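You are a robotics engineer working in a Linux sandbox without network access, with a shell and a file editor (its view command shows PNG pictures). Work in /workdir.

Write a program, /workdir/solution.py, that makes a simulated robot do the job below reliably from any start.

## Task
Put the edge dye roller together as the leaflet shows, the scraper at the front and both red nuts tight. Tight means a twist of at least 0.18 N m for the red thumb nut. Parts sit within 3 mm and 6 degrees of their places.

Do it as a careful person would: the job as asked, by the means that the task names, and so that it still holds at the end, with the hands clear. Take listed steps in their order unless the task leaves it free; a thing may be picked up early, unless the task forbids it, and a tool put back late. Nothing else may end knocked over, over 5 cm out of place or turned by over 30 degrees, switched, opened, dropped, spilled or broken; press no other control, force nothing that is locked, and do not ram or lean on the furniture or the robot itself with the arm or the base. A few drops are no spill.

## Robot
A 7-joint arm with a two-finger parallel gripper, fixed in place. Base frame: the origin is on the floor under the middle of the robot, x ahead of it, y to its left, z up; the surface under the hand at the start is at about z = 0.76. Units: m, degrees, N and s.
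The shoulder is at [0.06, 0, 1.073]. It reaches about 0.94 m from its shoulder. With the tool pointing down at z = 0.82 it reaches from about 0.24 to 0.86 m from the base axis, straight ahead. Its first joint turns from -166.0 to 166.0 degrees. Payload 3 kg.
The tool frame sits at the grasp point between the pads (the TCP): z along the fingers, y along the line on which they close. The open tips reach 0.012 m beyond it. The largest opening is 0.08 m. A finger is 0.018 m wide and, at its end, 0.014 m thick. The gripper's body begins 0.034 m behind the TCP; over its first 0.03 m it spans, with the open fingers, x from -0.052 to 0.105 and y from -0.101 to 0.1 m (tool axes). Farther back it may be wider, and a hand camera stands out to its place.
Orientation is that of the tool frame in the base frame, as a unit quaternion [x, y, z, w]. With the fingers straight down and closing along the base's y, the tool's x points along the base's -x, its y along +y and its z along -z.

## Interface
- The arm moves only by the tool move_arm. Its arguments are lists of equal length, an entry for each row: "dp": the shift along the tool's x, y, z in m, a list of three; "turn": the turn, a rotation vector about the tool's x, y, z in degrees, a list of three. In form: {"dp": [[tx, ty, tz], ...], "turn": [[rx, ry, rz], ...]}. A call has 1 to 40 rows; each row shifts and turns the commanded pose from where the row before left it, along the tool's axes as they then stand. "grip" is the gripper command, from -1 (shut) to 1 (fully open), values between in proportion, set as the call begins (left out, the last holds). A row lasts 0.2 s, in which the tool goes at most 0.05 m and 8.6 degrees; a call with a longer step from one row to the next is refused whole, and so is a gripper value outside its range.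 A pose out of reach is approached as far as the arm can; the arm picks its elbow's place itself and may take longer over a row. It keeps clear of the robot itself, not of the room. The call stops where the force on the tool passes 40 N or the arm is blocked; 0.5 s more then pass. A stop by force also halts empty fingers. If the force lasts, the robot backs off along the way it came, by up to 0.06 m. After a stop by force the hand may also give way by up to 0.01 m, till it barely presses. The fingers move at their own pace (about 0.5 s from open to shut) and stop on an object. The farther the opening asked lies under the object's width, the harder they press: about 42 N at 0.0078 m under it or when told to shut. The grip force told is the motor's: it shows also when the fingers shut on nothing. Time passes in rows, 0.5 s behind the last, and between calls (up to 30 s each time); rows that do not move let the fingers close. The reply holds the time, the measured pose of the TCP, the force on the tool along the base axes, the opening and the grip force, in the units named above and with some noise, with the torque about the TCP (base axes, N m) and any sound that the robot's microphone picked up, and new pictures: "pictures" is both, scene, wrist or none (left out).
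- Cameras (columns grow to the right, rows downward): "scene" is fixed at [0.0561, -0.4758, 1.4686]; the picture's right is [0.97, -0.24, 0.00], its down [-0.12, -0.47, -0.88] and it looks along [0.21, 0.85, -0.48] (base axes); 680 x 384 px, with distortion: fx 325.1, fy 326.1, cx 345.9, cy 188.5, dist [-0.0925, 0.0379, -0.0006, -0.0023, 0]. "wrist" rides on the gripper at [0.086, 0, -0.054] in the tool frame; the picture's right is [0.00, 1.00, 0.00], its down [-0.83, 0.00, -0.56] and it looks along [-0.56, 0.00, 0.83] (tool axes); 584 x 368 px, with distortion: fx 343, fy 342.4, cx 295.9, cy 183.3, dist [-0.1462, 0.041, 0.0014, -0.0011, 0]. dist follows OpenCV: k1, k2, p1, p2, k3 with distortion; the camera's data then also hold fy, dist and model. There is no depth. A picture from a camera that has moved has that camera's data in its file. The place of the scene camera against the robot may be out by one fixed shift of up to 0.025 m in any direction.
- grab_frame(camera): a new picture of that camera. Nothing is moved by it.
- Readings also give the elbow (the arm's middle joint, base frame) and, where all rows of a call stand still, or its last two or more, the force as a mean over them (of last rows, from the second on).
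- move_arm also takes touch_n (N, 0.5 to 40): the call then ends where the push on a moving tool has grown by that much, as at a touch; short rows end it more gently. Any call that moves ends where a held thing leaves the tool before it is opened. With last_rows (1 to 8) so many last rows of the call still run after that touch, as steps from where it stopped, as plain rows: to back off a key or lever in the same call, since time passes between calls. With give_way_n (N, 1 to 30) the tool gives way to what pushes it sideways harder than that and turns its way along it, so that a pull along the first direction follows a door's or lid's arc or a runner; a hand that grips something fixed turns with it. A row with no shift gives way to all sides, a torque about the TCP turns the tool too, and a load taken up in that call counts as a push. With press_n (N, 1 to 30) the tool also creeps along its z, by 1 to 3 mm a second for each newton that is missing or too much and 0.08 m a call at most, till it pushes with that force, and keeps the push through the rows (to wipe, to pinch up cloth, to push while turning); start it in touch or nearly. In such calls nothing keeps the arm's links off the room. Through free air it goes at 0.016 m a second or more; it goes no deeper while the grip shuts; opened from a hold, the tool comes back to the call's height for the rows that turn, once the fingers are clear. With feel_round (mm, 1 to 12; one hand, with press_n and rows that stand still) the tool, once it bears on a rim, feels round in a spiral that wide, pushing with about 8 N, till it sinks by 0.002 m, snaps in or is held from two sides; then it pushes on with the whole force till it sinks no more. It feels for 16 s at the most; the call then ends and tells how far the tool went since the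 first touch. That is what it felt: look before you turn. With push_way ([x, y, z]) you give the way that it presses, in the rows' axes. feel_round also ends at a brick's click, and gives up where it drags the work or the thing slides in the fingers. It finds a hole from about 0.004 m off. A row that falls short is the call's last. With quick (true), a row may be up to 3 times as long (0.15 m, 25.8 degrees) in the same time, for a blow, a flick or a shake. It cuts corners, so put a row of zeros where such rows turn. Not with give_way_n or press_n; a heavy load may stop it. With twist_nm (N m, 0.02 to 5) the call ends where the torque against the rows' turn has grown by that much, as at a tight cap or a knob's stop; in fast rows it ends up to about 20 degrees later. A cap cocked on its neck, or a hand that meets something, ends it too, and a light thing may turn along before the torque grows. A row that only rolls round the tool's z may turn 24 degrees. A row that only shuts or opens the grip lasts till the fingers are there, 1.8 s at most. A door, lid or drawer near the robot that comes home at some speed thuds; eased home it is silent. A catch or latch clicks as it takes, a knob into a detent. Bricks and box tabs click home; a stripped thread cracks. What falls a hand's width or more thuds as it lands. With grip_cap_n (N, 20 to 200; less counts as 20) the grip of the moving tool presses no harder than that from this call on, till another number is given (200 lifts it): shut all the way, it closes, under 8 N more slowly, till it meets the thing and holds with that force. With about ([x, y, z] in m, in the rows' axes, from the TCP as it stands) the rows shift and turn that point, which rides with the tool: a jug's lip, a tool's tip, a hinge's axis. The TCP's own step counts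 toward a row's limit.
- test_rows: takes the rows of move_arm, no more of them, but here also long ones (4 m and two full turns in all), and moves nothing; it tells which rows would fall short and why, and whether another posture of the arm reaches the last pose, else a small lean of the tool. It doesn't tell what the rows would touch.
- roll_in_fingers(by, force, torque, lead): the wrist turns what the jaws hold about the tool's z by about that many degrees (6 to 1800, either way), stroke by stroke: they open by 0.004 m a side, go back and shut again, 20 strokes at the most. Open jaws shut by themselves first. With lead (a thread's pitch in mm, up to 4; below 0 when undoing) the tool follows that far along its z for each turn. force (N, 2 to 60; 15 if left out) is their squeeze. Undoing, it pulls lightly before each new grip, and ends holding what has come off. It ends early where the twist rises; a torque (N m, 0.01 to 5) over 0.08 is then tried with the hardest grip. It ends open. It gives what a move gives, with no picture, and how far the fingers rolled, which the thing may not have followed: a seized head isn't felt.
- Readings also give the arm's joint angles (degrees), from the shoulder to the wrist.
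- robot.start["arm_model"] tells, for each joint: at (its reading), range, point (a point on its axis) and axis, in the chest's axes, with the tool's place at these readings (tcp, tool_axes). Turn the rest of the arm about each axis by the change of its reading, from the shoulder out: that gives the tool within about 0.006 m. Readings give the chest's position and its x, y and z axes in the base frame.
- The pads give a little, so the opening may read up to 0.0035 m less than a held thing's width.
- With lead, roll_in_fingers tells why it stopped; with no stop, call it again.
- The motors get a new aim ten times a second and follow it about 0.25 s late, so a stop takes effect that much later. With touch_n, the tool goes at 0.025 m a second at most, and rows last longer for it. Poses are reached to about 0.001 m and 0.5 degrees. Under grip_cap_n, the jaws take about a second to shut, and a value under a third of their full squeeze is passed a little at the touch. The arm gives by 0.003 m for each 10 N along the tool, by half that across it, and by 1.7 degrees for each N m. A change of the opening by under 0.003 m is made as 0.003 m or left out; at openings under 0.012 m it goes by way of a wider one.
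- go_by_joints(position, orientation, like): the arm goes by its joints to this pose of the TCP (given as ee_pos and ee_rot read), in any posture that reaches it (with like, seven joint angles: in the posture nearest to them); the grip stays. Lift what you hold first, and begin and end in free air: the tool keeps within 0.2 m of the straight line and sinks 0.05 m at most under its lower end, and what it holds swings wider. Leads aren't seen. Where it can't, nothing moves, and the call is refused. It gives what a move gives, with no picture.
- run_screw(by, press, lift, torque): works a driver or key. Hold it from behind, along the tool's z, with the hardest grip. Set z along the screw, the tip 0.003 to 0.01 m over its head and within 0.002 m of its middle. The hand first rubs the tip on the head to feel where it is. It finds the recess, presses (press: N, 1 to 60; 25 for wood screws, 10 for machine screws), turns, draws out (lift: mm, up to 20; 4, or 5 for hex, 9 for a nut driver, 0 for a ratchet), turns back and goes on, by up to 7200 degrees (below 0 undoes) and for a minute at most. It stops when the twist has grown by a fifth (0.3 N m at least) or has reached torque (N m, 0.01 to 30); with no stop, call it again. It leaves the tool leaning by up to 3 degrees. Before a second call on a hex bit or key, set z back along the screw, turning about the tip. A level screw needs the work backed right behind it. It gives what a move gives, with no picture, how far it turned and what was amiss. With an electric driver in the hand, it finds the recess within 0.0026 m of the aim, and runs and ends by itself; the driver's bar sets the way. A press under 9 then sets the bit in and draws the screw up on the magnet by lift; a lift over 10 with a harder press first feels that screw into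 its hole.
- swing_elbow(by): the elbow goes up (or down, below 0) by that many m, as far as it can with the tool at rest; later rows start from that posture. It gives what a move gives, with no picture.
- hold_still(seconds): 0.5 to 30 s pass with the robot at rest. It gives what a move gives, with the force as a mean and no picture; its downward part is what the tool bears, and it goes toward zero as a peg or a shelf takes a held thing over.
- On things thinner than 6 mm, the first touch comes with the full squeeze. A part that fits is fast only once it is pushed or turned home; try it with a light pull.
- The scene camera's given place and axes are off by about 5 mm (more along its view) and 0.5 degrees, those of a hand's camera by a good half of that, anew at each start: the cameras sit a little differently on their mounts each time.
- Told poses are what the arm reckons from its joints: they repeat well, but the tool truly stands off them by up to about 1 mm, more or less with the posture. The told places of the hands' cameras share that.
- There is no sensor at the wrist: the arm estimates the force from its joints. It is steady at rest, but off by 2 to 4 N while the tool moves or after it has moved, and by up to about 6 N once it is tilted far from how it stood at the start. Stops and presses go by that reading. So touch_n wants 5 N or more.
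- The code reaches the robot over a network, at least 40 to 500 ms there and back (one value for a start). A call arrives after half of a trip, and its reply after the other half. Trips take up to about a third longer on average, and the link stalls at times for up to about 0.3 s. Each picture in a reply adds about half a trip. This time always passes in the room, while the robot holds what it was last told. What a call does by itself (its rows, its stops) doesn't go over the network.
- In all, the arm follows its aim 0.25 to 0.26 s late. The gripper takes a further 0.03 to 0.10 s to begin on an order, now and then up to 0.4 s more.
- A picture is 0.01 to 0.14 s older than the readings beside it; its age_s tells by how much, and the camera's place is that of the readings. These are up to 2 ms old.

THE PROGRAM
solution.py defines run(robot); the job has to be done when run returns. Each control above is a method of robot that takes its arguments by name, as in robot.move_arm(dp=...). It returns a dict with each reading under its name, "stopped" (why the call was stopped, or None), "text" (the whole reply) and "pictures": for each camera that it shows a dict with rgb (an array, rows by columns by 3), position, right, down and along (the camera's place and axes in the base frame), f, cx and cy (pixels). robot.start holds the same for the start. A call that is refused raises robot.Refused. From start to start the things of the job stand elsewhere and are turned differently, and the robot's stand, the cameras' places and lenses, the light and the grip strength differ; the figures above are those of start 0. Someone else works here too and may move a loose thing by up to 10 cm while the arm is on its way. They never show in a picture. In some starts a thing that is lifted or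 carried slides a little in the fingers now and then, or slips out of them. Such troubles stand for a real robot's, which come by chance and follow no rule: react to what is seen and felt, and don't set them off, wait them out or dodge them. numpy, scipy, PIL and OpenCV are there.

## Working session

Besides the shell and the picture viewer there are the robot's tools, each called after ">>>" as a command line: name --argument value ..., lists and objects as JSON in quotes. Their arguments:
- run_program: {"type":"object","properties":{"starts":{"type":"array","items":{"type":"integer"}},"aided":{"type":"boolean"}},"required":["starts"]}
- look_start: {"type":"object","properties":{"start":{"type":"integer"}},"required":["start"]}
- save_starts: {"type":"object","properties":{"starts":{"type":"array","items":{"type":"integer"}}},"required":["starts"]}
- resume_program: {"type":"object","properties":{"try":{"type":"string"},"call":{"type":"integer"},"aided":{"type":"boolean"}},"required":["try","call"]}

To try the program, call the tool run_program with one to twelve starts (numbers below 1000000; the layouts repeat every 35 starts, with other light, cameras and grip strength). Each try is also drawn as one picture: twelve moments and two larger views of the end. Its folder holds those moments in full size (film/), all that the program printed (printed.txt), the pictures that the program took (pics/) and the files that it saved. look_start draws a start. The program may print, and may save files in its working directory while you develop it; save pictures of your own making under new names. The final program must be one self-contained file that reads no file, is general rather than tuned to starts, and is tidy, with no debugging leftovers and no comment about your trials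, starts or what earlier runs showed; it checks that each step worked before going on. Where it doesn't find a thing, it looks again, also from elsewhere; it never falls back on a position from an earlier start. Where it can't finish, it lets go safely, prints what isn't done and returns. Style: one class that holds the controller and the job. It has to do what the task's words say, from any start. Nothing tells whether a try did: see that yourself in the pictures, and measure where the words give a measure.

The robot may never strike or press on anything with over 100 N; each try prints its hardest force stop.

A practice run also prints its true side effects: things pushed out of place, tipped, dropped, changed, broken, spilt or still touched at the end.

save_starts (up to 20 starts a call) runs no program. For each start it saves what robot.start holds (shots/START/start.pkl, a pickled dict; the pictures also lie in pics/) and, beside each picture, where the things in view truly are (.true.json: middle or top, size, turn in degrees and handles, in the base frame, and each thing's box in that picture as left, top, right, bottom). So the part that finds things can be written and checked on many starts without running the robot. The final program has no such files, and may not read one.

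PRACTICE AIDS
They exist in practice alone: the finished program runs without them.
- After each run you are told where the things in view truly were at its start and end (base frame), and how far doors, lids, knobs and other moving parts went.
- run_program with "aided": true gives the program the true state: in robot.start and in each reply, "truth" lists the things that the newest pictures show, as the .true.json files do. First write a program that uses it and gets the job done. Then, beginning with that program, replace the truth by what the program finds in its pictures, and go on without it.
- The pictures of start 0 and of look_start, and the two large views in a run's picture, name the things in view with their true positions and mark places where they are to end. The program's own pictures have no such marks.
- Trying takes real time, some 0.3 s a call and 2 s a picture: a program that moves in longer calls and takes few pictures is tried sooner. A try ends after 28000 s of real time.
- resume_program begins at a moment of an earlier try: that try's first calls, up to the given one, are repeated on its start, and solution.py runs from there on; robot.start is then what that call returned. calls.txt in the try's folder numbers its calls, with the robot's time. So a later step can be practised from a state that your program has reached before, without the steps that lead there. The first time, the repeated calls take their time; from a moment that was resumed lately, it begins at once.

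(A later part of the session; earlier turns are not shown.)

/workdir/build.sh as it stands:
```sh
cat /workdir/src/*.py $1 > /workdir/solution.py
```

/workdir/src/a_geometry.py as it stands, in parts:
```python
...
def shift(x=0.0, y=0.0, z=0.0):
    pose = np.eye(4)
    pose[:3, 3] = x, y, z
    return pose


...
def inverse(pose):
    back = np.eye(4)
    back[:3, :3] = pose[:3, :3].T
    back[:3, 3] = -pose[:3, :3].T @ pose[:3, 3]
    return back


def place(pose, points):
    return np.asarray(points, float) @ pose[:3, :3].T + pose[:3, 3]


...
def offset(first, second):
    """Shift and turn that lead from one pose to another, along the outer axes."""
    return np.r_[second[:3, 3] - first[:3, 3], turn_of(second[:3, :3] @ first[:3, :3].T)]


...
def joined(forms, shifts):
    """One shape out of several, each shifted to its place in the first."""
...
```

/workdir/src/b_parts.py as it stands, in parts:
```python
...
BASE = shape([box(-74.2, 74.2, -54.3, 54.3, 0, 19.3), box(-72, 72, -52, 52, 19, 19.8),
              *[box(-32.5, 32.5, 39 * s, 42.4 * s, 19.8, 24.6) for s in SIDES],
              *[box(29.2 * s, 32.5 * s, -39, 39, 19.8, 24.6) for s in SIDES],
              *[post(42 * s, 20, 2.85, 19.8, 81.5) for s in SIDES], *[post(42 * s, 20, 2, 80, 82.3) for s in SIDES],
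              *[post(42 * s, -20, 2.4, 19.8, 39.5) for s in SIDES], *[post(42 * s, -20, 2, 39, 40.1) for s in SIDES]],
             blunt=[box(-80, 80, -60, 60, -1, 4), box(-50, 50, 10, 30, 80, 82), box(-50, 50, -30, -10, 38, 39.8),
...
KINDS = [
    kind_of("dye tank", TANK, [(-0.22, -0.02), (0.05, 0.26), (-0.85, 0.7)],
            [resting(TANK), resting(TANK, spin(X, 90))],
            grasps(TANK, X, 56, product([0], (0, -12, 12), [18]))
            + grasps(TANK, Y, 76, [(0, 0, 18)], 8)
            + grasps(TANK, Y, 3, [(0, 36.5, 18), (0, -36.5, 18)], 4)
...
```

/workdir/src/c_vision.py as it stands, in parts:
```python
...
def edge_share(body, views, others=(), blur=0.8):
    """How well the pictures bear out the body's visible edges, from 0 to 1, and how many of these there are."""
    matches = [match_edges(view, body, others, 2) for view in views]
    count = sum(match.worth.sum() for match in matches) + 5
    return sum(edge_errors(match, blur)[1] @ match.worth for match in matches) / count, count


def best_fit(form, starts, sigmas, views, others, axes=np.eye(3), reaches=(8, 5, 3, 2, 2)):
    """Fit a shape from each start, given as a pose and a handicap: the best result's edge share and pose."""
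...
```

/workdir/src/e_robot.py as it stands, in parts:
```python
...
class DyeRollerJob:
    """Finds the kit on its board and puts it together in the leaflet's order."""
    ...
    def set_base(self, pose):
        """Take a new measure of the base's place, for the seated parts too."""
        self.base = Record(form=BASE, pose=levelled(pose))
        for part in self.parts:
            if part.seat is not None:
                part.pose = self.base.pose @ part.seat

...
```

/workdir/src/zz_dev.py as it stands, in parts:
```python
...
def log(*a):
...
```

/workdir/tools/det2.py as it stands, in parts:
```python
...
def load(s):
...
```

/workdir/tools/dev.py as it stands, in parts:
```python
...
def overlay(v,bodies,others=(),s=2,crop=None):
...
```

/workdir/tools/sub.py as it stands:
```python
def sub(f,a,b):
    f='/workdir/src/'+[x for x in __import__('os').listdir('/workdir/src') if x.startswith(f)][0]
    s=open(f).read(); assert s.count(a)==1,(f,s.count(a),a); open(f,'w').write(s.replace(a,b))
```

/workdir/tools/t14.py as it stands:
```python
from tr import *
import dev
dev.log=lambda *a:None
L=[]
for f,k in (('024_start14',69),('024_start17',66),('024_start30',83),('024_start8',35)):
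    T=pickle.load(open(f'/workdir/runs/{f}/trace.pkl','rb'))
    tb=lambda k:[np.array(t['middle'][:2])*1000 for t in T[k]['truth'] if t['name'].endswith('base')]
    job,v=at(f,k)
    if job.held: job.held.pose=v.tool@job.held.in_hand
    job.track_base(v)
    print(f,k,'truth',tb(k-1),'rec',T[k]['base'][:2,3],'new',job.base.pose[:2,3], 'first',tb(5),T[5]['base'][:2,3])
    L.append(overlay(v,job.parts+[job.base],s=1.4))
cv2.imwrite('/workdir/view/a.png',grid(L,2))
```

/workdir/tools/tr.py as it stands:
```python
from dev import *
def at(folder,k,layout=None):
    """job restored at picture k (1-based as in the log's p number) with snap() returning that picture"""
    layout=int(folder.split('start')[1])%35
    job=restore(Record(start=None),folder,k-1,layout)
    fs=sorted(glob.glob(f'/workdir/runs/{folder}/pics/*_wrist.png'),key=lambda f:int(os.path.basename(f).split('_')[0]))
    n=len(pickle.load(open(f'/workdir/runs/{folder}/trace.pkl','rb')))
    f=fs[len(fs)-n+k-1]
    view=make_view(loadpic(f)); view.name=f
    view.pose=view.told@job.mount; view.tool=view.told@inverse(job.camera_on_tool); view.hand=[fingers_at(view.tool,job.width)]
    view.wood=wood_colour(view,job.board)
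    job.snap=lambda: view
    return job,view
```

View /workdir/view/a.png

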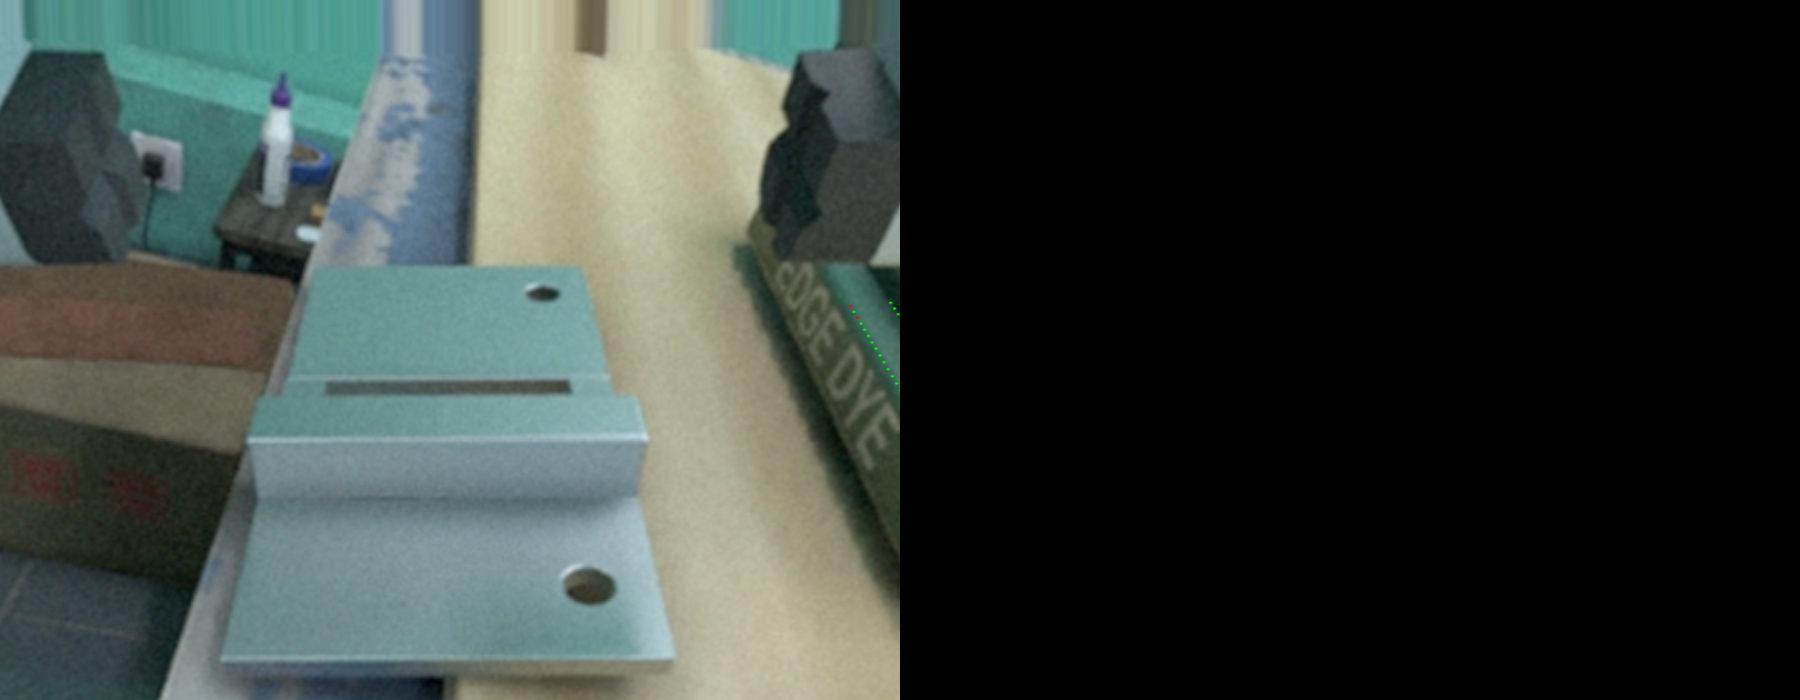

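```bash
cd /workdir/tools && export OMP_NUM_THREADS=1 OPENBLAS_NUM_THREADS=1 && python -c "
import pickle,types
from tr import *
T=pickle.load(open('/workdir/runs/024_start14/trace.pkl','rb')); print([t for t in T[68]['truth'] if 'base' in t['name']])" ; sed -i "s/t\['middle'\]/[v for k_,v in t.items() if 'middle' in k_][0]/" t14.py; python t14.py
```

```text
[{'name': 'dye roller base', 'centre': [0.677, 0.366, 0.81], 'size': [0.15, 0.11, 0.082], 'yaw': -45.0, 'tilt': 0, 'foot_top_z': [0.769, 0.851]}]Traceback (most recent call last):
  File "/workdir/tools/t14.py", line 11, in <module>
    print(f,k,'truth',tb(k-1),'rec',T[k]['base'][:2,3],'new',job.base.pose[:2,3], 'first',tb(5),T[5]['base'][:2,3])
                      ~~^^^^^
  File "/workdir/tools/t14.py", line 7, in <lambda>
    tb=lambda k:[np.array([v for k_,v in t.items() if 'middle' in k_][0][:2])*1000 for t in T[k]['truth'] if t['name'].endswith('base')]
                          ~~~~~~~~~~~~~~~~~~~~~~~~~~~~~~~~~~~~~~~~~~~^^^
IndexError: list index out of range
```

```bash
cd /workdir/tools && export OMP_NUM_THREADS=1 OPENBLAS_NUM_THREADS=1 && sed -i "s/if 'middle' in k_/if 'centre' in k_/" t14.py; python t14.py
```

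```text
024_start14 69 truth [array([677., 366.])] rec [676.42 363.04] new [675.93 366.29] first [array([677., 366.])] [676.08 366.53]
024_start17 66 truth [array([571., 472.])] rec [568.65 468.7 ] new [570.69 470.79] first [array([571., 472.])] [570.56 470.47]
024_start30 83 truth [array([712., 401.])] rec [714.17 400.27] new [711.58 402.73] first [array([712., 401.])] [712.93 401.48]
024_start8 35 truth [array([606., 437.])] rec [603.07 438.73] new [606.52 437.5 ] first [array([606., 437.])] [606.33 437.6 ]
```

View /workdir/view/a.png

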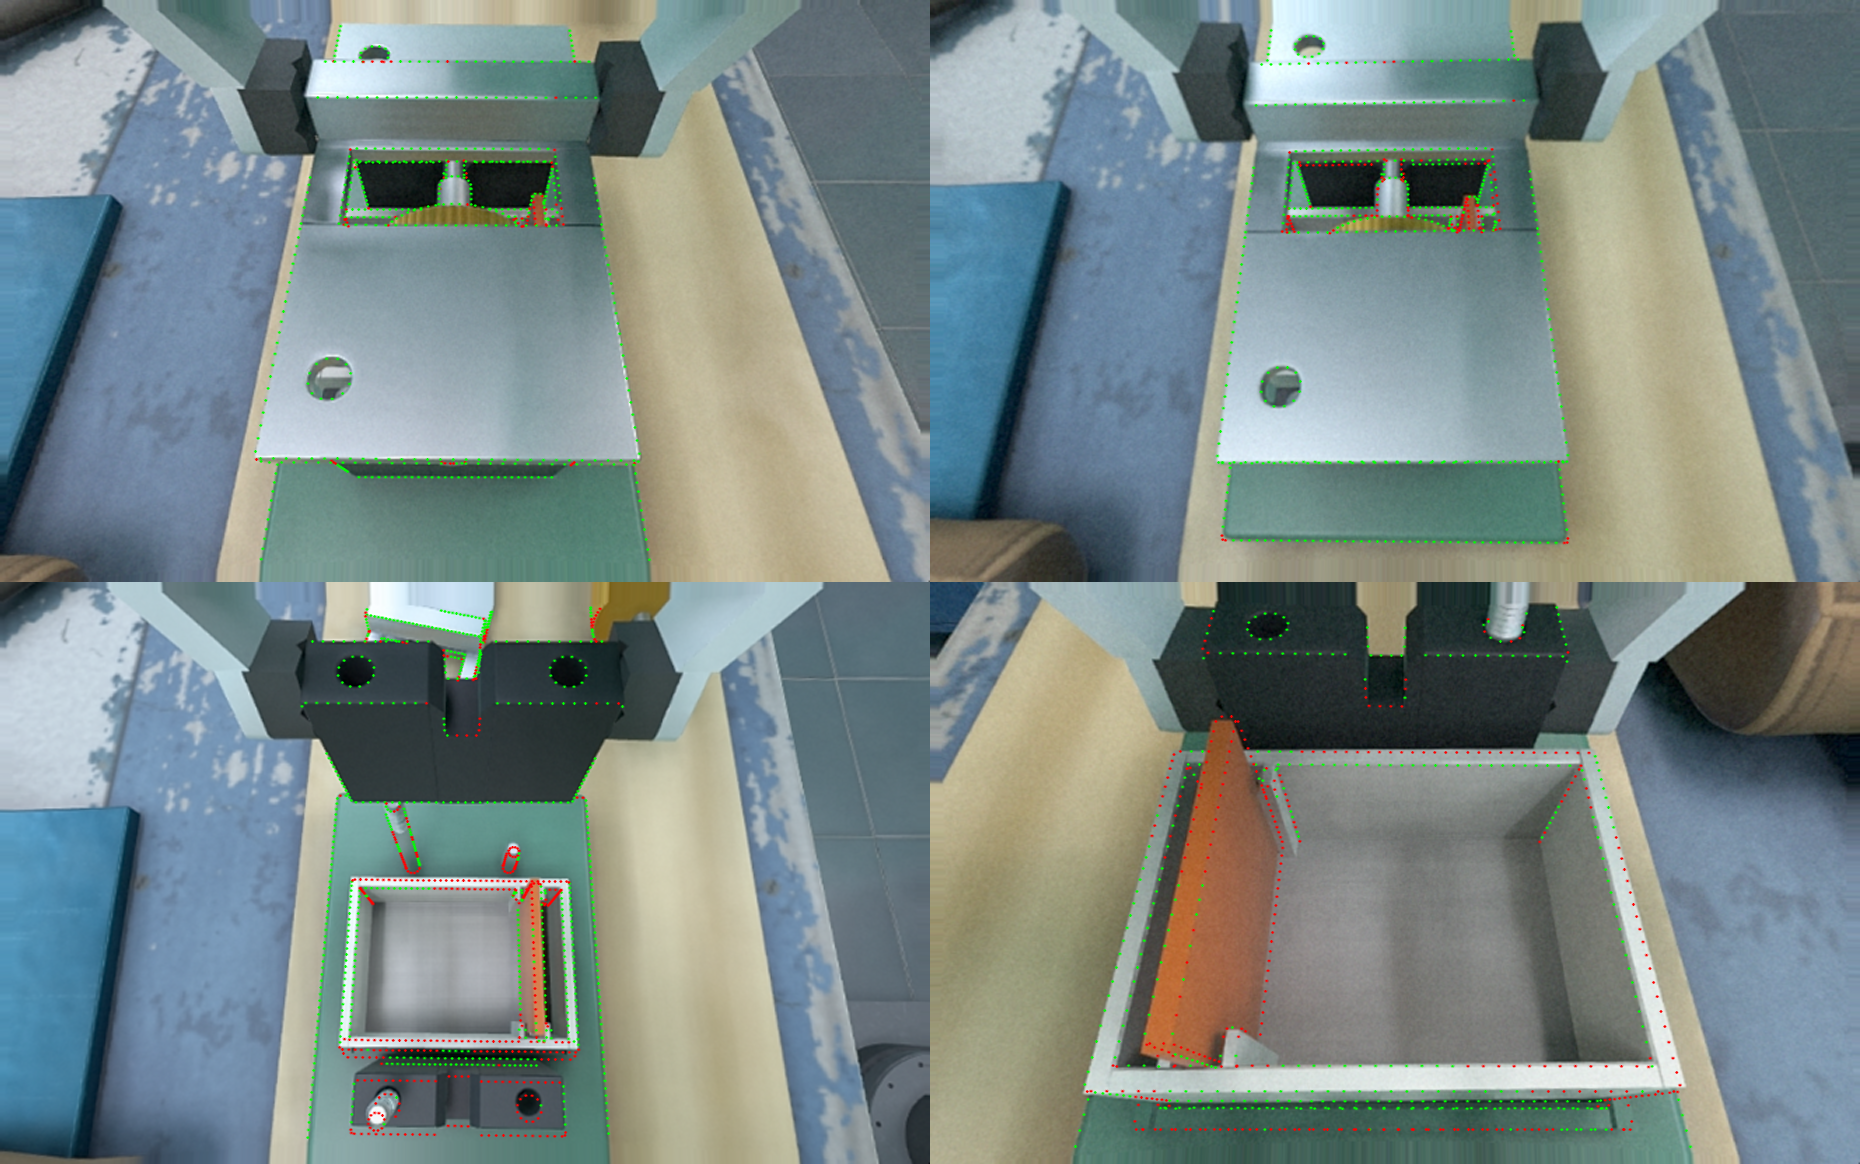

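```bash
cd /workdir/tools && export OMP_NUM_THREADS=1 OPENBLAS_NUM_THREADS=1 && grep -n "def overlay" -A22 dev.py | head -40; cat > t15.py <<'EOF'
from tr import *
import dev
dev.log=lambda *a:None
f,k='024_start30',83
job,v=at(f,k); job.held.pose=v.tool@job.held.in_hand
T=pickle.load(open(f'/workdir/runs/{f}/trace.pkl','rb'))
seated=[p for p in job.parts if p.seat is not None]; loose=[p for p in job.parts if p.seat is None]
whole=joined([BASE]+[p.form for p in seated],[np.zeros(3)]+[place(p.seat,p.form.middle)-p.form.middle for p in seated])
s,p=best_fit(whole,[(job.base.pose@shift(x,0),0) for x in (-2.5,0,2.5)],(1.5,1.5,.7,.1,.1,.5),[v],loose,reaches=(4,3,2))
print(s,p[:3,3],T[5]['base'][:3,3])
job.set_base(p)
for dx in np.arange(-3,3.1,.5): print(dx,np.round(edge_share(Record(form=BASE,pose=p@shift(dx)),[v],job.parts),2),np.round(edge_share(Record(form=whole,pose=p@shift(dx)),[v],loose),2))
cv2.imwrite('/workdir/view/a.png',overlay(v,job.parts+[job.base],s=4,crop=(place(p,(0,0,30)),(1000,1100))))
EOF
python t15.py
```

```text
13:def overlay(v,bodies,others=(),s=2,crop=None):
14-    im=cv2.resize(v.rgb[:,:,::-1],None,fx=s,fy=s,interpolation=cv2.INTER_CUBIC); im=(255*(np.clip(im,0,255)/255)**.8).astype(np.uint8).copy()
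15-    for b in bodies:
16-        m=match_edges(v,b,[o for o in [*bodies,*others] if o is not b],2); e,t,_,w=edge_errors(m,.8)
17-        for p,tt in zip(project(v,w),t):
18-            cv2.circle(im,tuple(int(x) for x in np.round(((p+.5)*s-.5)*8)),6,(0,255,0) if tt>.4 else (0,0,255),-1,cv2.LINE_AA,3)
19-    if crop is not None:
20-        c=project(v,crop[0]); im=cv2.getRectSubPix(im,crop[1],tuple(float(x) for x in c*s))
21-    return im[::-1,::-1].copy()
22-def grid(L,cols):
23-    L=list(L)
24-    while len(L)%cols: L.append(L[0]*0)
25-    return np.vstack([np.hstack(L[i:i+cols]) for i in range(0,len(L),cols)])
26-FORMS={'dye tank':('tank',TANK,15),'orange scraper':('scraper',SCRAPER,19),'bearing block':('block',BLOCK,22),'brass roller':('roller',ROLLER,0),'fence plate':('plate',PLATE,8),'red thumb nut':('nut',NUT,12.5)}
27-def truth(s):
28-    th={}
29-    for c in ('scene','wrist'):
30-        for t in json.load(open(f'/workdir/shots/{s%35}/pics/000_{c}.true.json'))['things']: th[(t['name'],tuple(t['centre']))]=t
31-    T=list(th.values()); sc=[t for t in T if t['name']=='orange scraper'][0]
32-    base=shift(*(np.array(sc['centre'])*1000-[0,0,19]))@spin(Z,sc['yaw'])@shift(260,90,0)
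33-    B=[Record(name=FORMS[t['name']][0],form=FORMS[t['name']][1],tilt=t['tilt'],pose=shift(*np.array(t['centre'])*1000)@spin(Z,t['yaw'])@shift(0,0,-FORMS[t['name']][2])) for t in T if t['name'] in FORMS]
34-    return base,B
0.586126097871117 [712.56 401.96 770.47] [712.93 401.48 770.99]
-3.0 [  0.42 282.5 ] [  0.43 643.  ]
-2.5 [  0.36 307.5 ] [  0.39 647.  ]
-2.0 [  0.43 306.5 ] [  0.4 655. ]
-1.5 [  0.49 303.5 ] [  0.4 674. ]
-1.0 [  0.52 299.5 ] [  0.46 674.  ]
-0.5 [  0.51 266.5 ] [  0.53 678.  ]
0.0 [  0.56 251.5 ] [  0.59 679.  ]
0.5 [  0.57 250.5 ] [  0.56 681.  ]
1.0 [  0.51 249.  ] [  0.49 679.5 ]
1.5 [  0.52 248.  ] [  0.44 680.  ]
2.0 [  0.55 245.5 ] [  0.44 696.  ]
2.5 [  0.56 281.5 ] [  0.47 701.  ]
3.0 [  0.49 278.5 ] [  0.43 701.  ]
```

View /workdir/view/a.png

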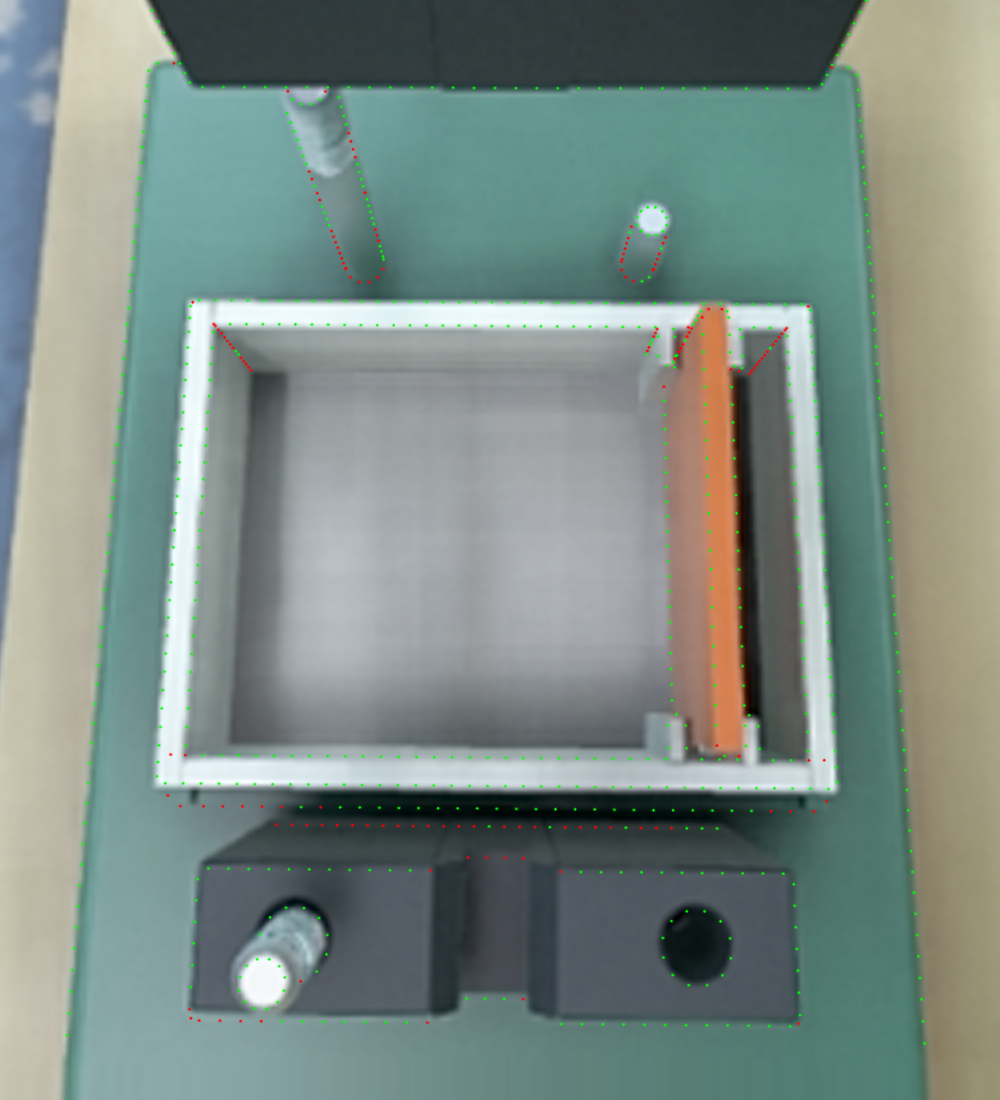

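```bash
cd /workdir/tools && export OMP_NUM_THREADS=1 OPENBLAS_NUM_THREADS=1 && cat > t13.py <<'EOF'
from tr import *
import re,time,dev
dev.log=lambda *a:None
S=(1.5, 1.5, 0.7, 0.1, 0.1, 0.5)
def variants(self,view):
    starts = [(self.base.pose @ shift(x, y), 0.03 * any((x, y))) for x, y in product((0, -2.5, 2.5), repeat=2)]
    old = best_fit(BASE, starts, S, [view], self.parts, reaches=(4, 3, 2, 2))[1]
    seated=[p for p in self.parts if p.seat is not None]; loose=[p for p in self.parts if p.seat is None]
    whole=joined([BASE]+[p.form for p in seated],[np.zeros(3)]+[place(p.seat,p.form.middle)-p.form.middle for p in seated])
    s,b=best_fit(whole,starts,S,[view],loose,reaches=(4,3,2,2))
    c=best_fit(BASE,[(b,0)],(.3,.3,.3,.1,.1,.2),[view],self.parts,reaches=(2,))[1]
    return [old,b,c],s
A=[]
for f in sys.argv[1:]:
    T=pickle.load(open(f'/workdir/runs/{f}/trace.pkl','rb'))
    ks=[int(m.group(1)) for l in open(f'/workdir/runs/{f}/log.txt') for m in [re.match(r'\[c\d+ p(\d+)\]   base',l)] if m]
    ks=[k for k in ks if k<len(T)][:60]
    E=[];Q=[]
    for k in ks:
        tb=[np.array(t['centre'][:2])*1000 for t in T[k-1]['truth'] if t['name'].endswith('base')]
        if not tb: continue
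        job,v=at(f,k)
        if job.held: job.held.pose=v.tool@job.held.in_hand
        ps,s=variants(job,v); Q.append(s)
        E.append([np.r_[(p[:2,3]-tb[0])@p[:2,:2],offset(ps[1],p)[5]] for p in ps])
    E=np.array(E); E-=np.median(E,(0,1)); A.append(E)
    print(f,len(E),'rms',np.sqrt((E**2).mean(0)).round(2).tolist(),'>1.5',(np.linalg.norm(E[...,:2],axis=2)>1.5).sum(0),'share',np.round(np.percentile(Q,[0,10,50]),2),flush=True)
EOF
(timeout 570 python t13.py 024_start8 023_start3 024_start14 024_start22 > /tmp/p1.txt 2>&1 & timeout 570 python t13.py 024_start5 024_start17 024_start30 024_start26 > /tmp/p2.txt 2>&1; wait); cat /tmp/p1.txt /tmp/p2.txt
```

```text
024_start8 60 rms [[0.74, 0.38, 0.17], [0.25, 0.33, 0.0], [0.31, 0.3, 0.13]] >1.5 [2 0 0] share [0.5  0.55 0.59]
023_start3 27 rms [[0.79, 1.36, 0.1], [0.56, 1.26, 0.0], [0.55, 1.28, 0.06]] >1.5 [2 2 2] share [0.23 0.47 0.58]
024_start14 60 rms [[0.66, 0.6, 0.37], [0.43, 0.33, 0.0], [0.43, 0.32, 0.15]] >1.5 [2 0 0] share [0.44 0.45 0.59]
024_start22 60 rms [[0.71, 0.54, 0.4], [0.63, 0.38, 0.0], [0.65, 0.31, 0.1]] >1.5 [4 4 4] share [0.41 0.45 0.58]
024_start5 60 rms [[0.44, 0.43, 0.13], [0.38, 0.45, 0.0], [0.38, 0.48, 0.07]] >1.5 [1 0 0] share [0.48 0.52 0.57]
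024_start17 60 rms [[0.36, 0.5, 0.1], [0.4, 0.38, 0.0], [0.42, 0.35, 0.06]] >1.5 [1 0 0] share [0.39 0.48 0.53]
024_start30 60 rms [[0.59, 0.46, 0.17], [0.5, 0.24, 0.0], [0.37, 0.32, 0.07]] >1.5 [3 0 0] share [0.51 0.52 0.57]
024_start26 60 rms [[0.48, 0.51, 0.17], [0.36, 0.45, 0.0], [0.4, 0.45, 0.07]] >1.5 [0 0 0] share [0.47 0.49 0.59]
```

```bash
cd /workdir/tools && cat > /tmp/e.py <<'EOF'
from sub import sub
sub('e_','''        sigmas = (1.5, 1.5, 0.7, 0.1, 0.1, 0.5)
        pose = best_fit(whole, starts, sigmas, [view], loose, reaches=(4, 3, 2))[1]
        share, pose = best_fit(BASE, [(pose, 0)], sigmas, [view], self.parts, reaches=(3, 2, 2))
''','''        share, pose = best_fit(whole, starts, (1.5, 1.5, 0.7, 0.1, 0.1, 0.5), [view], loose, reaches=(4, 3, 2, 2))
''')
sub('e_','"""Follow the base\'s small shifts by one more picture; tell whether it was seen in its place."""','"""Follow the small shifts of the base, with all that sits on it; tell whether the picture shows it."""')
EOF
PYTHONPATH=. python /tmp/e.py; cd ../runs; awk -F'[c ]' '$2>=85 && $2<=275' 024_start30/log.txt | grep -v "  off\|  base" | cut -c1-190
```

```text
[c88 p29] gripped 59.9 25.0 [0.5 0.8 0.3] [-0.62 -0.35  0.36 -0.04  0.1   0.34]
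[c90 p29]    stopped: stopped in row 11: the held thing left the tool; the commanded pose is now the measured one [-1.1 -0.4 -0.4]
[c90 p29] MISHAP the bearing block slipped out of the fingers
[c98 p32] inspect bearing block 0.01 [-3.04 -2.04  1.35 -3.23 -2.62 -0.05]
[c104 p35]    [('beari', [-180, -98, 0, 0, 0, 114], 0.74), ('rolle', [170, -85, 24, 0, 0, 180], 0.6), ('fence', [155, 23, -1, 0, 0, -12], 0.72), ('thumb', [275, 15, 0, 0, 0, 0], 0.71), ('thu
[c104 p35]    [('beari', [-180, -98, 0, 0, 0, 114], 0.74), ('rolle', [170, -85, 24, 0, 0, 180], 0.6), ('fence', [155, 23, -1, 0, 0, -12], 0.72), ('thumb', [275, 15, 0, 0, 0, 0], 0.71), ('thu
[c108 p37] inspect bearing block 0.75 [ 0.16 -0.03 -0.73 -0.02  0.29  0.02]
[c108 p37] plan bearing block 12.89 78 [ -3.74   0.    33.61   0.   168.     0.  ] [-42.   0.  20.   0.   0.   0.]
[c111 p38] refit bearing block 0.78 [ 0.15  0.2  -0.19  0.11 -0.18  0.12]
[c116 p38] gripped 59.9 25.3 [-1.6  0.1  3.6] [ 0.06 -0.11 -0.12  0.29 -0.41 -0.08]
[c119 p39] sight bearing block 0.69 [ 0.89 -0.34 -0.35  0.04  0.32  0.09]
[c122 p40] sight bearing block 0.68 [-0.    0.01 -0.01  0.03 -0.01  0.04]
[c124 p41] sight bearing block 0.68 [-0.03 -0.    0.04 -0.02  0.08 -0.06]
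[c126 p42] sight bearing block 0.71 [-0.    0.03  0.01  0.01  0.06 -0.01]
[c128 p43] sight bearing block 0.69 [-0.   -0.01  0.02  0.02  0.04  0.04]
[c129 p43]    stopped: stopped in row 6: the force on the tool changed by as much as was asked; the commanded pose now lies on the ro [-1.1  0.   0.8]
[c129 p43]   lowered [ 0.24  0.27 44.06 -0.05 -0.34  0.06] [-1.1  0.   0.8]
[c130 p43]    stopped: stopped in row 2: it sank and bears again, or is held from two sides; the commanded pose is now the measured o [-0.9  1.2  1.2]
[c131 p44] sight bearing block 0.66 [ 0.12  0.06 -0.09 -0.02 -0.09  0.1 ]
[c131 p44]   lowered [-0.48  0.47  0.6  -0.47 -0.52 -0.48] [-1.   0.9  1.1]
[c134 p45] sits bearing block 0.7 0.71 [ 0.05 -0.03  0.21  0.13 -0.16 -0.33] [ 0.    0.01  0.27  0.07 -0.18 -0.42]
[c138 p47] inspect bearing block 0.74 [-0.34  0.08 -0.17 -0.17  0.21  0.  ]
[c138 p47] PARK bearing block 60.74 78 [-13.69   0.    32.91   0.   102.     0.  ] [-282.39  -89.94   19.27    0.11   90.     -0.11]
[c141 p48] refit bearing block 0.0 [ 0.  0.  0. -0.  0. -0.]
[c141 p48] MISHAP the bearing block is not where it was
[c149 p51] inspect bearing block 0.0 [ 2.79 -4.63  1.62 -0.81 -1.77 -2.65]
[c155 p54]    [('rolle', [170, -85, 24, 0, 0, 180], 0.6), ('fence', [155, 23, -1, 0, 0, -12], 0.72), ('thumb', [275, 15, 0, 0, 0, 0], 0.71), ('thumb', [270, -85, -1, 0, 0, 0], 0.7), ('beari'
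[c155 p54]    [('rolle', [170, -85, 24, 0, 0, 180], 0.6), ('fence', [155, 23, -1, 0, 0, -12], 0.72), ('thumb', [275, 15, 0, 0, 0, 0], 0.71), ('thumb', [270, -85, -1, 0, 0, 0], 0.7), ('beari'
[c159 p56] inspect bearing block 0.73 [-0.2  -0.2   0.51 -0.3  -0.04 -0.08]
[c159 p56] PARK bearing block 56.15 56 [-6.96 -0.73 21.9  66.34 73.68 73.68] [-248.63  -71.16   19.02   90.76   52.36  -90.76]
[c162 p57] refit bearing block 0.74 [ 0.09 -0.49 -0.68  0.24 -0.53 -0.06]
[c169 p57] gripped 43.7 25.5 [-1.   0.   1.1] [-0.05  0.32  0.07 -0.05  0.28  0.14]
[c172 p58] sight bearing block 0.7 [-0.84 -0.49 -0.51  0.15 -1.4  -0.02]
[c177 p59] sight bearing block 0.69 [ 0.04 -0.03 -0.01  0.02 -0.01  0.07]
[c179 p60] sight bearing block 0.7 [-0.   -0.    0.   -0.02  0.04 -0.02]
[c181 p61] sight bearing block 0.7 [ 0.01 -0.01 -0.02  0.03 -0.04  0.  ]
[c182 p61]    stopped: stopped in row 2: the force on the tool changed by as much as was asked; the commanded pose now lies on the ro [-0.6 -0.6  1.2]
[c182 p61]   lowered [ 0.12  0.27  0.38 -0.32  0.2  -0.07] [-0.6 -0.6  1.2]
[c188 p63] inspect bearing block 0.73 [ 0.1  -0.01 -0.47 -0.67  0.37  0.05]
[c188 p63] PARK bearing block 37.36 78 [ -5.88   0.    38.09   0.   144.     0.  ] [-149.6   -92.49    0.12    0.      0.    135.01]
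[c191 p64] refit bearing block 0.73 [ 0.13 -0.07  0.1   0.16  0.33 -0.04]
[c198 p64] gripped 59.9 24.7 [-0.2 -0.1 -0.7] [-0.51  0.22 -0.03  0.11 -0.09  0.09]
[c201 p65] sight bearing block 0.67 [-1.83 -0.64 -1.15 -0.18 -6.2  -0.08]
[c204 p66] sight bearing block 0.66 [ 0.07  0.1  -0.06 -0.05  0.05 -0.12]
[c206 p67] sight bearing block 0.66 [-0.01  0.01  0.01 -0.04 -0.05 -0.06]
[c208 p68] sight bearing block 0.64 [-0.06 -0.03  0.04  0.17  0.08  0.39]
[c209 p68]    stopped: stopped in row 3: the force on the tool changed by as much as was asked; the commanded pose now lies on the ro [ 0.3 -0.3  1.1]
[c209 p68]   lowered [ 0.08  0.19  0.99  0.12  0.15 -0.02] [ 0.3 -0.3  1.1]
[c215 p70] inspect bearing block 0.75 [-0.   -1.07  0.16 -0.05  0.09  0.29]
[c215 p70] plan bearing block 8.59 78 [ -1.88   0.    33.9    0.   174.     0.  ] [ 42.   0.  20.   0.   0. 180.]
[c218 p71] refit bearing block 0.77 [ 0.34  0.47 -0.8   0.24 -0.08  0.04]
[c221 p71] gripped 59.9 25.0 [-0.6 -0.1  1.8] [-0.19  0.08 -0.35 -0.03 -0.04  0.31]
[c222 p71]    stopped: stopped in row 5: the held thing left the tool; the commanded pose is now the measured one [ 0.   0.1 -2.1]
[c222 p71] MISHAP the bearing block slipped out of the fingers
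[c230 p74] inspect bearing block 0.24 [ 0.51 -1.15  1.44 -1.42 -0.39 -0.06]
[c236 p77]    [('rolle', [170, -85, 24, 0, 0, 180], 0.6), ('fence', [155, 23, -1, 0, 0, -12], 0.72), ('thumb', [275, 15, 0, 0, 0, 0], 0.71), ('thumb', [270, -85, -1, 0, 0, 0], 0.7), ('beari'
[c236 p77]    [('rolle', [170, -85, 24, 0, 0, 180], 0.6), ('fence', [155, 23, -1, 0, 0, -12], 0.72), ('thumb', [275, 15, 0, 0, 0, 0], 0.71), ('thumb', [270, -85, -1, 0, 0, 0], 0.7), ('beari'
[c240 p79] inspect bearing block 0.76 [-0.15 -0.1   0.37 -0.12  0.02  0.04]
[c240 p79] plan bearing block 14.3 78 [ -3.09   0.    39.51 177.78   0.    28.16] [ 42.   0.  20.   0.   0. 180.]
[c243 p80] refit bearing block 0.75 [-0.04 -0.22 -0.16 -0.06 -0.06  0.11]
[c249 p80] gripped 59.9 24.9 [ 0.4 -0.6  1.2] [ 0.48  0.2  -0.56  0.03 -0.1  -0.18]
[c252 p81] sight bearing block 0.72 [-0.38  0.29  0.12 -0.13 -0.08  0.05]
[c255 p82] sight bearing block 0.71 [-0.04  0.   -0.03  0.04 -0.08  0.09]
[c257 p83] sight bearing block 0.72 [-0.    0.01  0.01 -0.01  0.01 -0.02]
[c259 p84] sight bearing block 0.72 [ 0.02  0.01 -0.02 -0.01 -0.01 -0.01]
[c260 p84]    stopped: stopped in row 4: the force on the tool changed by as much as was asked; the commanded pose now lies on the ro [-0.8 -0.2  2.1]
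[c260 p84]   lowered [-0.33  1.13 61.26  0.09 -0.12  0.18] [-0.8 -0.2  2.1]
[c261 p84]    stopped: stopped in row 2: it sank and bears again, or is held from two sides; the commanded pose is now the measured o [-1.4  0.5  1.7]
[c262 p85] sight bearing block 0.65 [-0.05  0.   -0.   -0.06 -0.05 -0.08]
[c262 p85]   lowered [-0.52  0.68  0.06 -0.11 -0.25 -0.12] [-1.3  0.1  1.5]
[c265 p86] sits bearing block 0.71 0.71 [ 0.64 -0.37 -0.35 -0.13 -0.01 -0.18] [ 0.78 -0.48 -0.62 -0.18 -0.12 -0.15]
[c269 p88] inspect roller 0.61 [-0.09  0.08  0.46 -0.35  0.47  0.13]
[c269 p88] plan roller 14.08 34 [  0.     0.    20.   127.28 127.28   0.  ] [  0.   0.  56.   0.   0. 180.]
[c272 p89] refit roller 0.58 [ 0.02 -0.12 -0.5   0.03  0.02  0.01]
```

```bash
cd /workdir/runs; for s in 3 8 5 26 30 17 14 22; do echo "== $s"; grep "stroke\|  nut" 024_start$s/log.txt | awk '{ if ($3=="stroke" && NF<7) printf "\n  [lean %s n %s] ", $4,$5; else if ($3=="stroke") printf "%d ", $4; }'; echo; grep "  nut" 024_start$s/log.txt | tail -1 | cut -c1-100; tail -9 024_start$s/log.txt | grep sits | awk '{printf "%s %s/%s; ", $4, $(6-($4=="scraper"||$4=="roller")), $(7-($4=="scraper"||$4=="roller"))}'; echo; done
```

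```text
== 3

  [lean 0 n 31] 180 180 180 179 179 180 180 179 180 180 180 179 71 75 14 179 1 
  [lean 0 n 31] 180 179 180 180 180 180 179 180 180 179 179 179 94 180 180 5 
  [lean 0 n 31] 179 178 1 
[c636 p164]   nut 0.59 [-41.24  20.72   1.97 836.93]
dye 0.58/0.59; bearing 0.55/0.55; thumb 0.65/0.65; thumb 0.65/0.65; scraper 0.56/0.5; bearing 0.46/0.46; roller 0.56/0.56; fence 0.64/0.64; 
== 8

  [lean 0 n 31] 179 180 180 179 179 179 180 180 180 180 180 180 179 77 180 1 
  [lean 0 n 31] 180 180 179 180 180 180 179 180 180 179 180 179 179 179 0 
  [lean 0 n 31] 179 180 1 
[c528 p122]   nut 0.59 [-42.11  20.19   0.24 838.04]
dye 0.64/0.64; scraper 0.55/0.49; bearing 0.56/0.56; roller 0.59/0.61; fence 0.65/0.65; thumb 0.67/0.68; thumb 0.68/0.68; bearing 0.63/0.64; 
== 5

  [lean 0 n 31] 179 180 179 179 179 180 179 180 179 179 179 180 179 179 1 
  [lean 8 n 10] 54 54 54 53 54 54 53 53 54 54 53 53 53 54 53 54 54 53 54 54 54 54 54 53 53 53 53 54 54 54 54 54 54 54 54 53 53 54 54 53 24 53 54 53 0 
  [lean 4 n 10] 53 53 53 53 54 54 0 
[c790 p165]   nut 0.63 [-41.76  20.13   0.22 837.88]
dye 0.6/0.6; scraper 0.55/0.37; bearing 0.63/0.63; bearing 0.56/0.57; roller 0.6/0.6; fence 0.64/0.64; thumb 0.67/0.67; thumb 0.67/0.67; 
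== 26

  [lean 0 n 31] 180 180 179 180 179 180 179 180 179 179 180 179 180 180 1 
  [lean 0 n 31] 179 180 180 179 180 180 180 180 180 180 180 179 179 179 0 
  [lean 0 n 31] 180 179 5 
[c568 p138]   nut 0.61 [-42.03  20.03   0.22 837.96]
scraper 0.58/0.57; bearing 0.55/0.56; bearing 0.61/0.58; roller 0.65/0.65; thumb 0.7/0.7; thumb 0.69/0.7; dye 0.65/0.65; fence 0.63/0.63; 
== 30

  [lean 0 n 31] 180 179 180 180 180 179 180 180 180 179 179 179 180 179 4 
  [lean 0 n 31] 179 179 179 180 180 179 180 179 180 180 179 180 180 180 180 13 
  [lean 0 n 31] 179 180 8 
[c636 p156]   nut 0.63 [-42.29  21.05   0.64 838.47]
dye 0.67/0.66; scraper 0.58/0.43; bearing 0.63/0.63; roller 0.61/0.6; fence 0.65/0.65; thumb 0.68/0.69; thumb 0.7/0.69; bearing 0.54/0.54; 
== 17

  [lean 0 n 31] 180 180 180 180 180 180 180 180 180 179 180 180 179 179 1 
  [lean 0 n 31] 180 180 180 180 180 179 180 179 180 180 180 180 180 179 12 
  [lean 0 n 31] 179 180 1 
[c515 p121]   nut 0.59 [-42.44  20.42   0.1  837.47]
dye 0.58/0.58; scraper 0.56/0.55; bearing 0.56/0.57; bearing 0.48/0.48; roller 0.58/0.58; thumb 0.68/0.67; thumb 0.67/0.67; fence 0.63/0.63; 
== 14

  [lean 0 n 31] 179 180 180 179 180 180 179 180 180 180 179 180 31 70 180 0 
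  [lean 0 n 31] 179 180 179 180 179 180 180 180 180 180 180 180 18 179 179 1 
  [lean 0 n 31] 179 38 179 5 
[c565 p128]   nut 0.61 [-42.2   20.53   0.4  838.05]
dye 0.63/0.63; scraper 0.61/0.39; bearing 0.63/0.63; bearing 0.54/0.53; roller 0.65/0.64; thumb 0.69/0.7; thumb 0.7/0.7; fence 0.66/0.66; 
== 22

  [lean 0 n 31] 180 180 180 180 180 179 180 180 180 180 180 180 179 180 53 180 1 
  [lean 0 n 31] 180 180 180 180 180 180 180 180 180 181 180 180 179 180 1 
  [lean 0 n 31] 180 180 24 
[c637 p154]   nut 0.64 [-41.41  19.79   1.29 837.95]
scraper 0.57/0.36; bearing 0.65/0.65; fence 0.64/0.64; thumb 0.69/0.69; thumb 0.68/0.68; roller 0.62/0.62; dye 0.65/0.65; bearing 0.57/0.57; 
```

```bash
cd /workdir/runs; grep -B1 -H "left the tool" 0*/log.txt | grep -v "^--" | cut -c1-130 | sed 's/; the commanded.*//' ; grep -h "sight" 02[34]*/log.txt | awk '{s=$0; sub(/.*\[/,"",s); sub(/\]/,"",s); n=split(s,a," "); d=sqrt(a[1]^2+a[2]^2+a[3]^2); r=sqrt(a[4]^2+a[5]^2+a[6]^2); if (d>2.5||r>4) print}' | cut -c1-110; ls 024_start30; head -c 1500 024_start30/calls.txt
```

```text
019_start7/log.txt-[c28 p12] gripped 55.4 24.3 [-0.5  1.3  2.4]
019_start7/log.txt:[c29 p12]    stopped: stopped in row 5: the held thing left the tool
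020_start5/log.txt-[c97 p32] gripped 59.8 40.6 [-0.4  0.   0. ] [-0.21 -0.55 -0.01 -0.04 -0.07 -0.17]
020_start5/log.txt:[c99 p32]    stopped: stopped in row 4: the held thing left the tool
020_start8/log.txt-[c34 p14] gripped 13.9 36.3 [-1.7  0.1  3.2] [-0.39  0.32  0.48  0.1   0.07  0.06]
020_start8/log.txt:[c36 p14]    stopped: stopped in row 8: the held thing left the tool
023_start3/log.txt-[c43 p18] gripped 55.2 32.6 [ 0.2 -0.1 -0.1] [ 0.48 -0.3   0.3   0.15  0.1  -0.08]
023_start3/log.txt:[c45 p18]    stopped: stopped in row 24: the held thing left the tool
023_start3/log.txt-[c135 p48] gripped 59.6 32.9 [1.4 0.3 0.9] [-0.04  0.37 -0.34 -0.22 -0.04 -0.38]
023_start3/log.txt:[c136 p48]    stopped: stopped in row 5: the held thing left the tool
023_start8/log.txt-[c374 p100] gripped 27.0 36.3 [0.  1.5 0.8] [-0.4   0.16 -0.07  0.24 -0.23 -0.05]
023_start8/log.txt:[c376 p100]    stopped: stopped in row 12: the held thing left the tool
024_start22/log.txt-[c33 p14] gripped 2.5 20.7 [-0.9  0.2  2. ] [-0.3   0.26  0.55 -0.07  0.24  0.24]
024_start22/log.txt:[c35 p14]    stopped: stopped in row 3: the held thing left the tool
024_start22/log.txt-[c117 p40] gripped 59.9 21.1 [ 0.4 -0.6  1.8] [ 0.47 -0.19 -0.04 -0.1   0.24 -0.31]
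024_start22/log.txt:[c119 p40]    stopped: stopped in row 4: the held thing left the tool
024_start26/log.txt-[c28 p12] gripped 55.0 43.8 [-0.2  1.1 -0.3] [ 0.22 -0.11  0.24  0.08  0.21  0.11]
024_start26/log.txt:[c30 p12]    stopped: stopped in row 8: the held thing left the tool
024_start26/log.txt-[c205 p66] gripped 11.3 43.8 [-1.8  2.6 -2.4] [ 0.02  0.13 -0.5   0.01 -0.16 -0.17]
024_start26/log.txt:[c207 p66]    stopped: stopped in row 10: the held thing left the tool
024_start3/log.txt-[c214 p76] gripped 15.8 32.7 [0.2 0.  0.8] [ 0.07 -0.22  0.33 -0.22 -0.31 -0.29]
024_start3/log.txt:[c215 p76]    stopped: stopped in row 5: the held thing left the tool
024_start30/log.txt-[c88 p29] gripped 59.9 25.0 [0.5 0.8 0.3] [-0.62 -0.35  0.36 -0.04  0.1   0.34]
024_start30/log.txt:[c90 p29]    stopped: stopped in row 11: the held thing left the tool
024_start30/log.txt-[c221 p71] gripped 59.9 25.0 [-0.6 -0.1  1.8] [-0.19  0.08 -0.35 -0.03 -0.04  0.31]
024_start30/log.txt:[c222 p71]    stopped: stopped in row 5: the held thing left the tool
[c69 p26] sight scraper 0.55 [-5.06  1.09  0.87  0.17 -4.67  0.23]
[c70 p26] sight scraper 0.57 [-0.34 -0.44 -0.81  0.06 -6.39 -0.3 ]
[c181 p60] sight roller 0.62 [ 1.18 -0.08  4.42 -0.23 -0.   -0.21]
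[c33 p13] sight dye tank 0.65 [ 1.18 -0.1   4.6  -0.35  0.09 -0.16]
[c60 p22] sight scraper 0.59 [ 1.71 -1.18 -1.21  0.6  -4.09  0.2 ]
[c232 p78] sight bearing block 0.69 [ 0.45 -0.53 -0.28 -0.34  9.16  0.3 ]
[c304 p100] sight fence plate 0.66 [-0.12  0.26  3.46 -0.53  3.46  0.1 ]
[c71 p33] sight dye tank 0.68 [ 0.47  0.24  6.66  0.17  0.49 -0.33]
[c249 p88] sight roller 0.54 [-0.58 -0.35  3.71  0.15  0.   -0.09]
[c201 p65] sight bearing block 0.67 [-1.83 -0.64 -1.15 -0.18 -6.2  -0.08]
[c33 p13] sight dye tank 0.69 [-1.7   0.42  2.36 -0.04  0.1   0.09]
calls.txt
film
film.png
log.txt
pics
printed.txt
solution.py
trace.pkl
1 2.7 s move_arm
2 3.5 s move_arm
3 6.0 s move_arm
4 6.8 s move_arm
5 9.5 s move_arm
6 10.3 s move_arm
7 13.1 s move_arm
8 14.7 s move_arm
9 20.2 s move_arm
10 21.0 s move_arm
11 24.5 s move_arm
12 25.3 s move_arm
13 27.2 s move_arm
14 28.0 s move_arm
15 29.9 s move_arm
16 30.7 s move_arm
17 36.2 s move_arm
18 37.0 s move_arm
19 55.4 s move_arm
20 56.1 s move_arm
21 60.4 s move_arm
22 61.1 s move_arm
23 62.8 s move_arm
24 65.4 s move_arm
25 66.2 s move_arm
26 67.3 s move_arm
27 69.5 s move_arm
28 70.8 s move_arm
29 71.8 s move_arm
30 72.8 s move_arm
31 73.8 s move_arm
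32 75.5 s move_arm
33 77.1 s move_arm
34 81.5 s move_arm
35 82.3 s move_arm
36 84.4 s move_arm
37 85.4 s move_arm
38 86.1 s move_arm
39 88.7 s move_arm
40 89.5 s move_arm
41 91.9 s move_arm
42 92.7 s move_arm
43 95.6 s move_arm
44 96.6 s move_arm
45 98.3 s move_arm
46 99.1 s move_arm
47 102.5 s move_arm
48 103.3 s move_arm
49 106.6 s move_arm
50 107.4 s move_arm
51 110.3 s move_arm
52 114.7 s move_arm
53 115.5 s move_arm
54 116.5 s move_arm
55 117.5 s move_arm
56 119.7 s move_arm
57 121.3 s move_arm
58 122.8 s move_arm
59 124.4 s move_arm
60 128.6 s move_arm
61 129.4 s move_arm
62 131.1 s move_arm
63 132.1 s move_arm
64 132.9 s move_arm
65 134.7 s move_arm
66 135.5 s move_arm
67 137.5 s move_arm
68 138.3 s move_arm
69 141.3 s move_arm
70 142.1 s move_arm
71 144.4 s move_arm
72 145.8 s move_arm
73 147.6 s move_arm
74 148.4 s move_arm
75 156.4 s move_arm
76 157.2 s move_arm
77 160.5 s move_arm
78 161.3 s move_arm
```

```bash
cd /workdir && cat > exp/drop.py <<'EOF'


# dev only: let go of parts on their first carry, to practise the recovery; no tightening
import os, random
_name = os.path.basename(os.getcwd())
_rng = random.Random(_name)
DROP = Record(rows=None, todo=[k.name for k in KINDS for _ in k.seats if _rng.random() < {"scraper": .8, "roller": .8, "thumb nut": .7, "fence plate": .7}.get(k.name, .4)])
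_follow = DyeRollerJob.follow


def follow(self, poses, **options):
    if self.held and DROP.rows is None and self.held.kind.name in DROP.todo:
        DROP.todo.remove(self.held.kind.name)
        DROP.rows = _rng.randint(4, 26)
    if self.held and DROP.rows is not None:
        if DROP.rows < len(poses) or "pictures" in options:
            k, DROP.rows = min(DROP.rows, len(poses) - 1), None
            if k:
                _follow(self, poses[:k], **options)
            log("DROP", self.held.kind.name, place(inverse(self.board) @ self.tool @ self.held.in_hand, self.held.form.middle))
            part, self.held = self.held, None
            _follow(self, poses[k:k + 3], grip=min(1.0, (self.width + 9) / 40 - 1))
            _follow(self, [self.tool], grip=-1.0)
            self.held = part
            return _follow(self, [self.tool])
        DROP.rows -= len(poses)
    return _follow(self, poses, **options)


DyeRollerJob.follow = follow
DyeRollerJob.tighten = lambda self, nut: None
EOF
sh build.sh exp/drop.py && python -c "import solution; print(solution.DROP)"
```

```text
namespace(rows=None, todo=['dye tank', 'scraper', 'roller', 'fence plate', 'thumb nut'])
```

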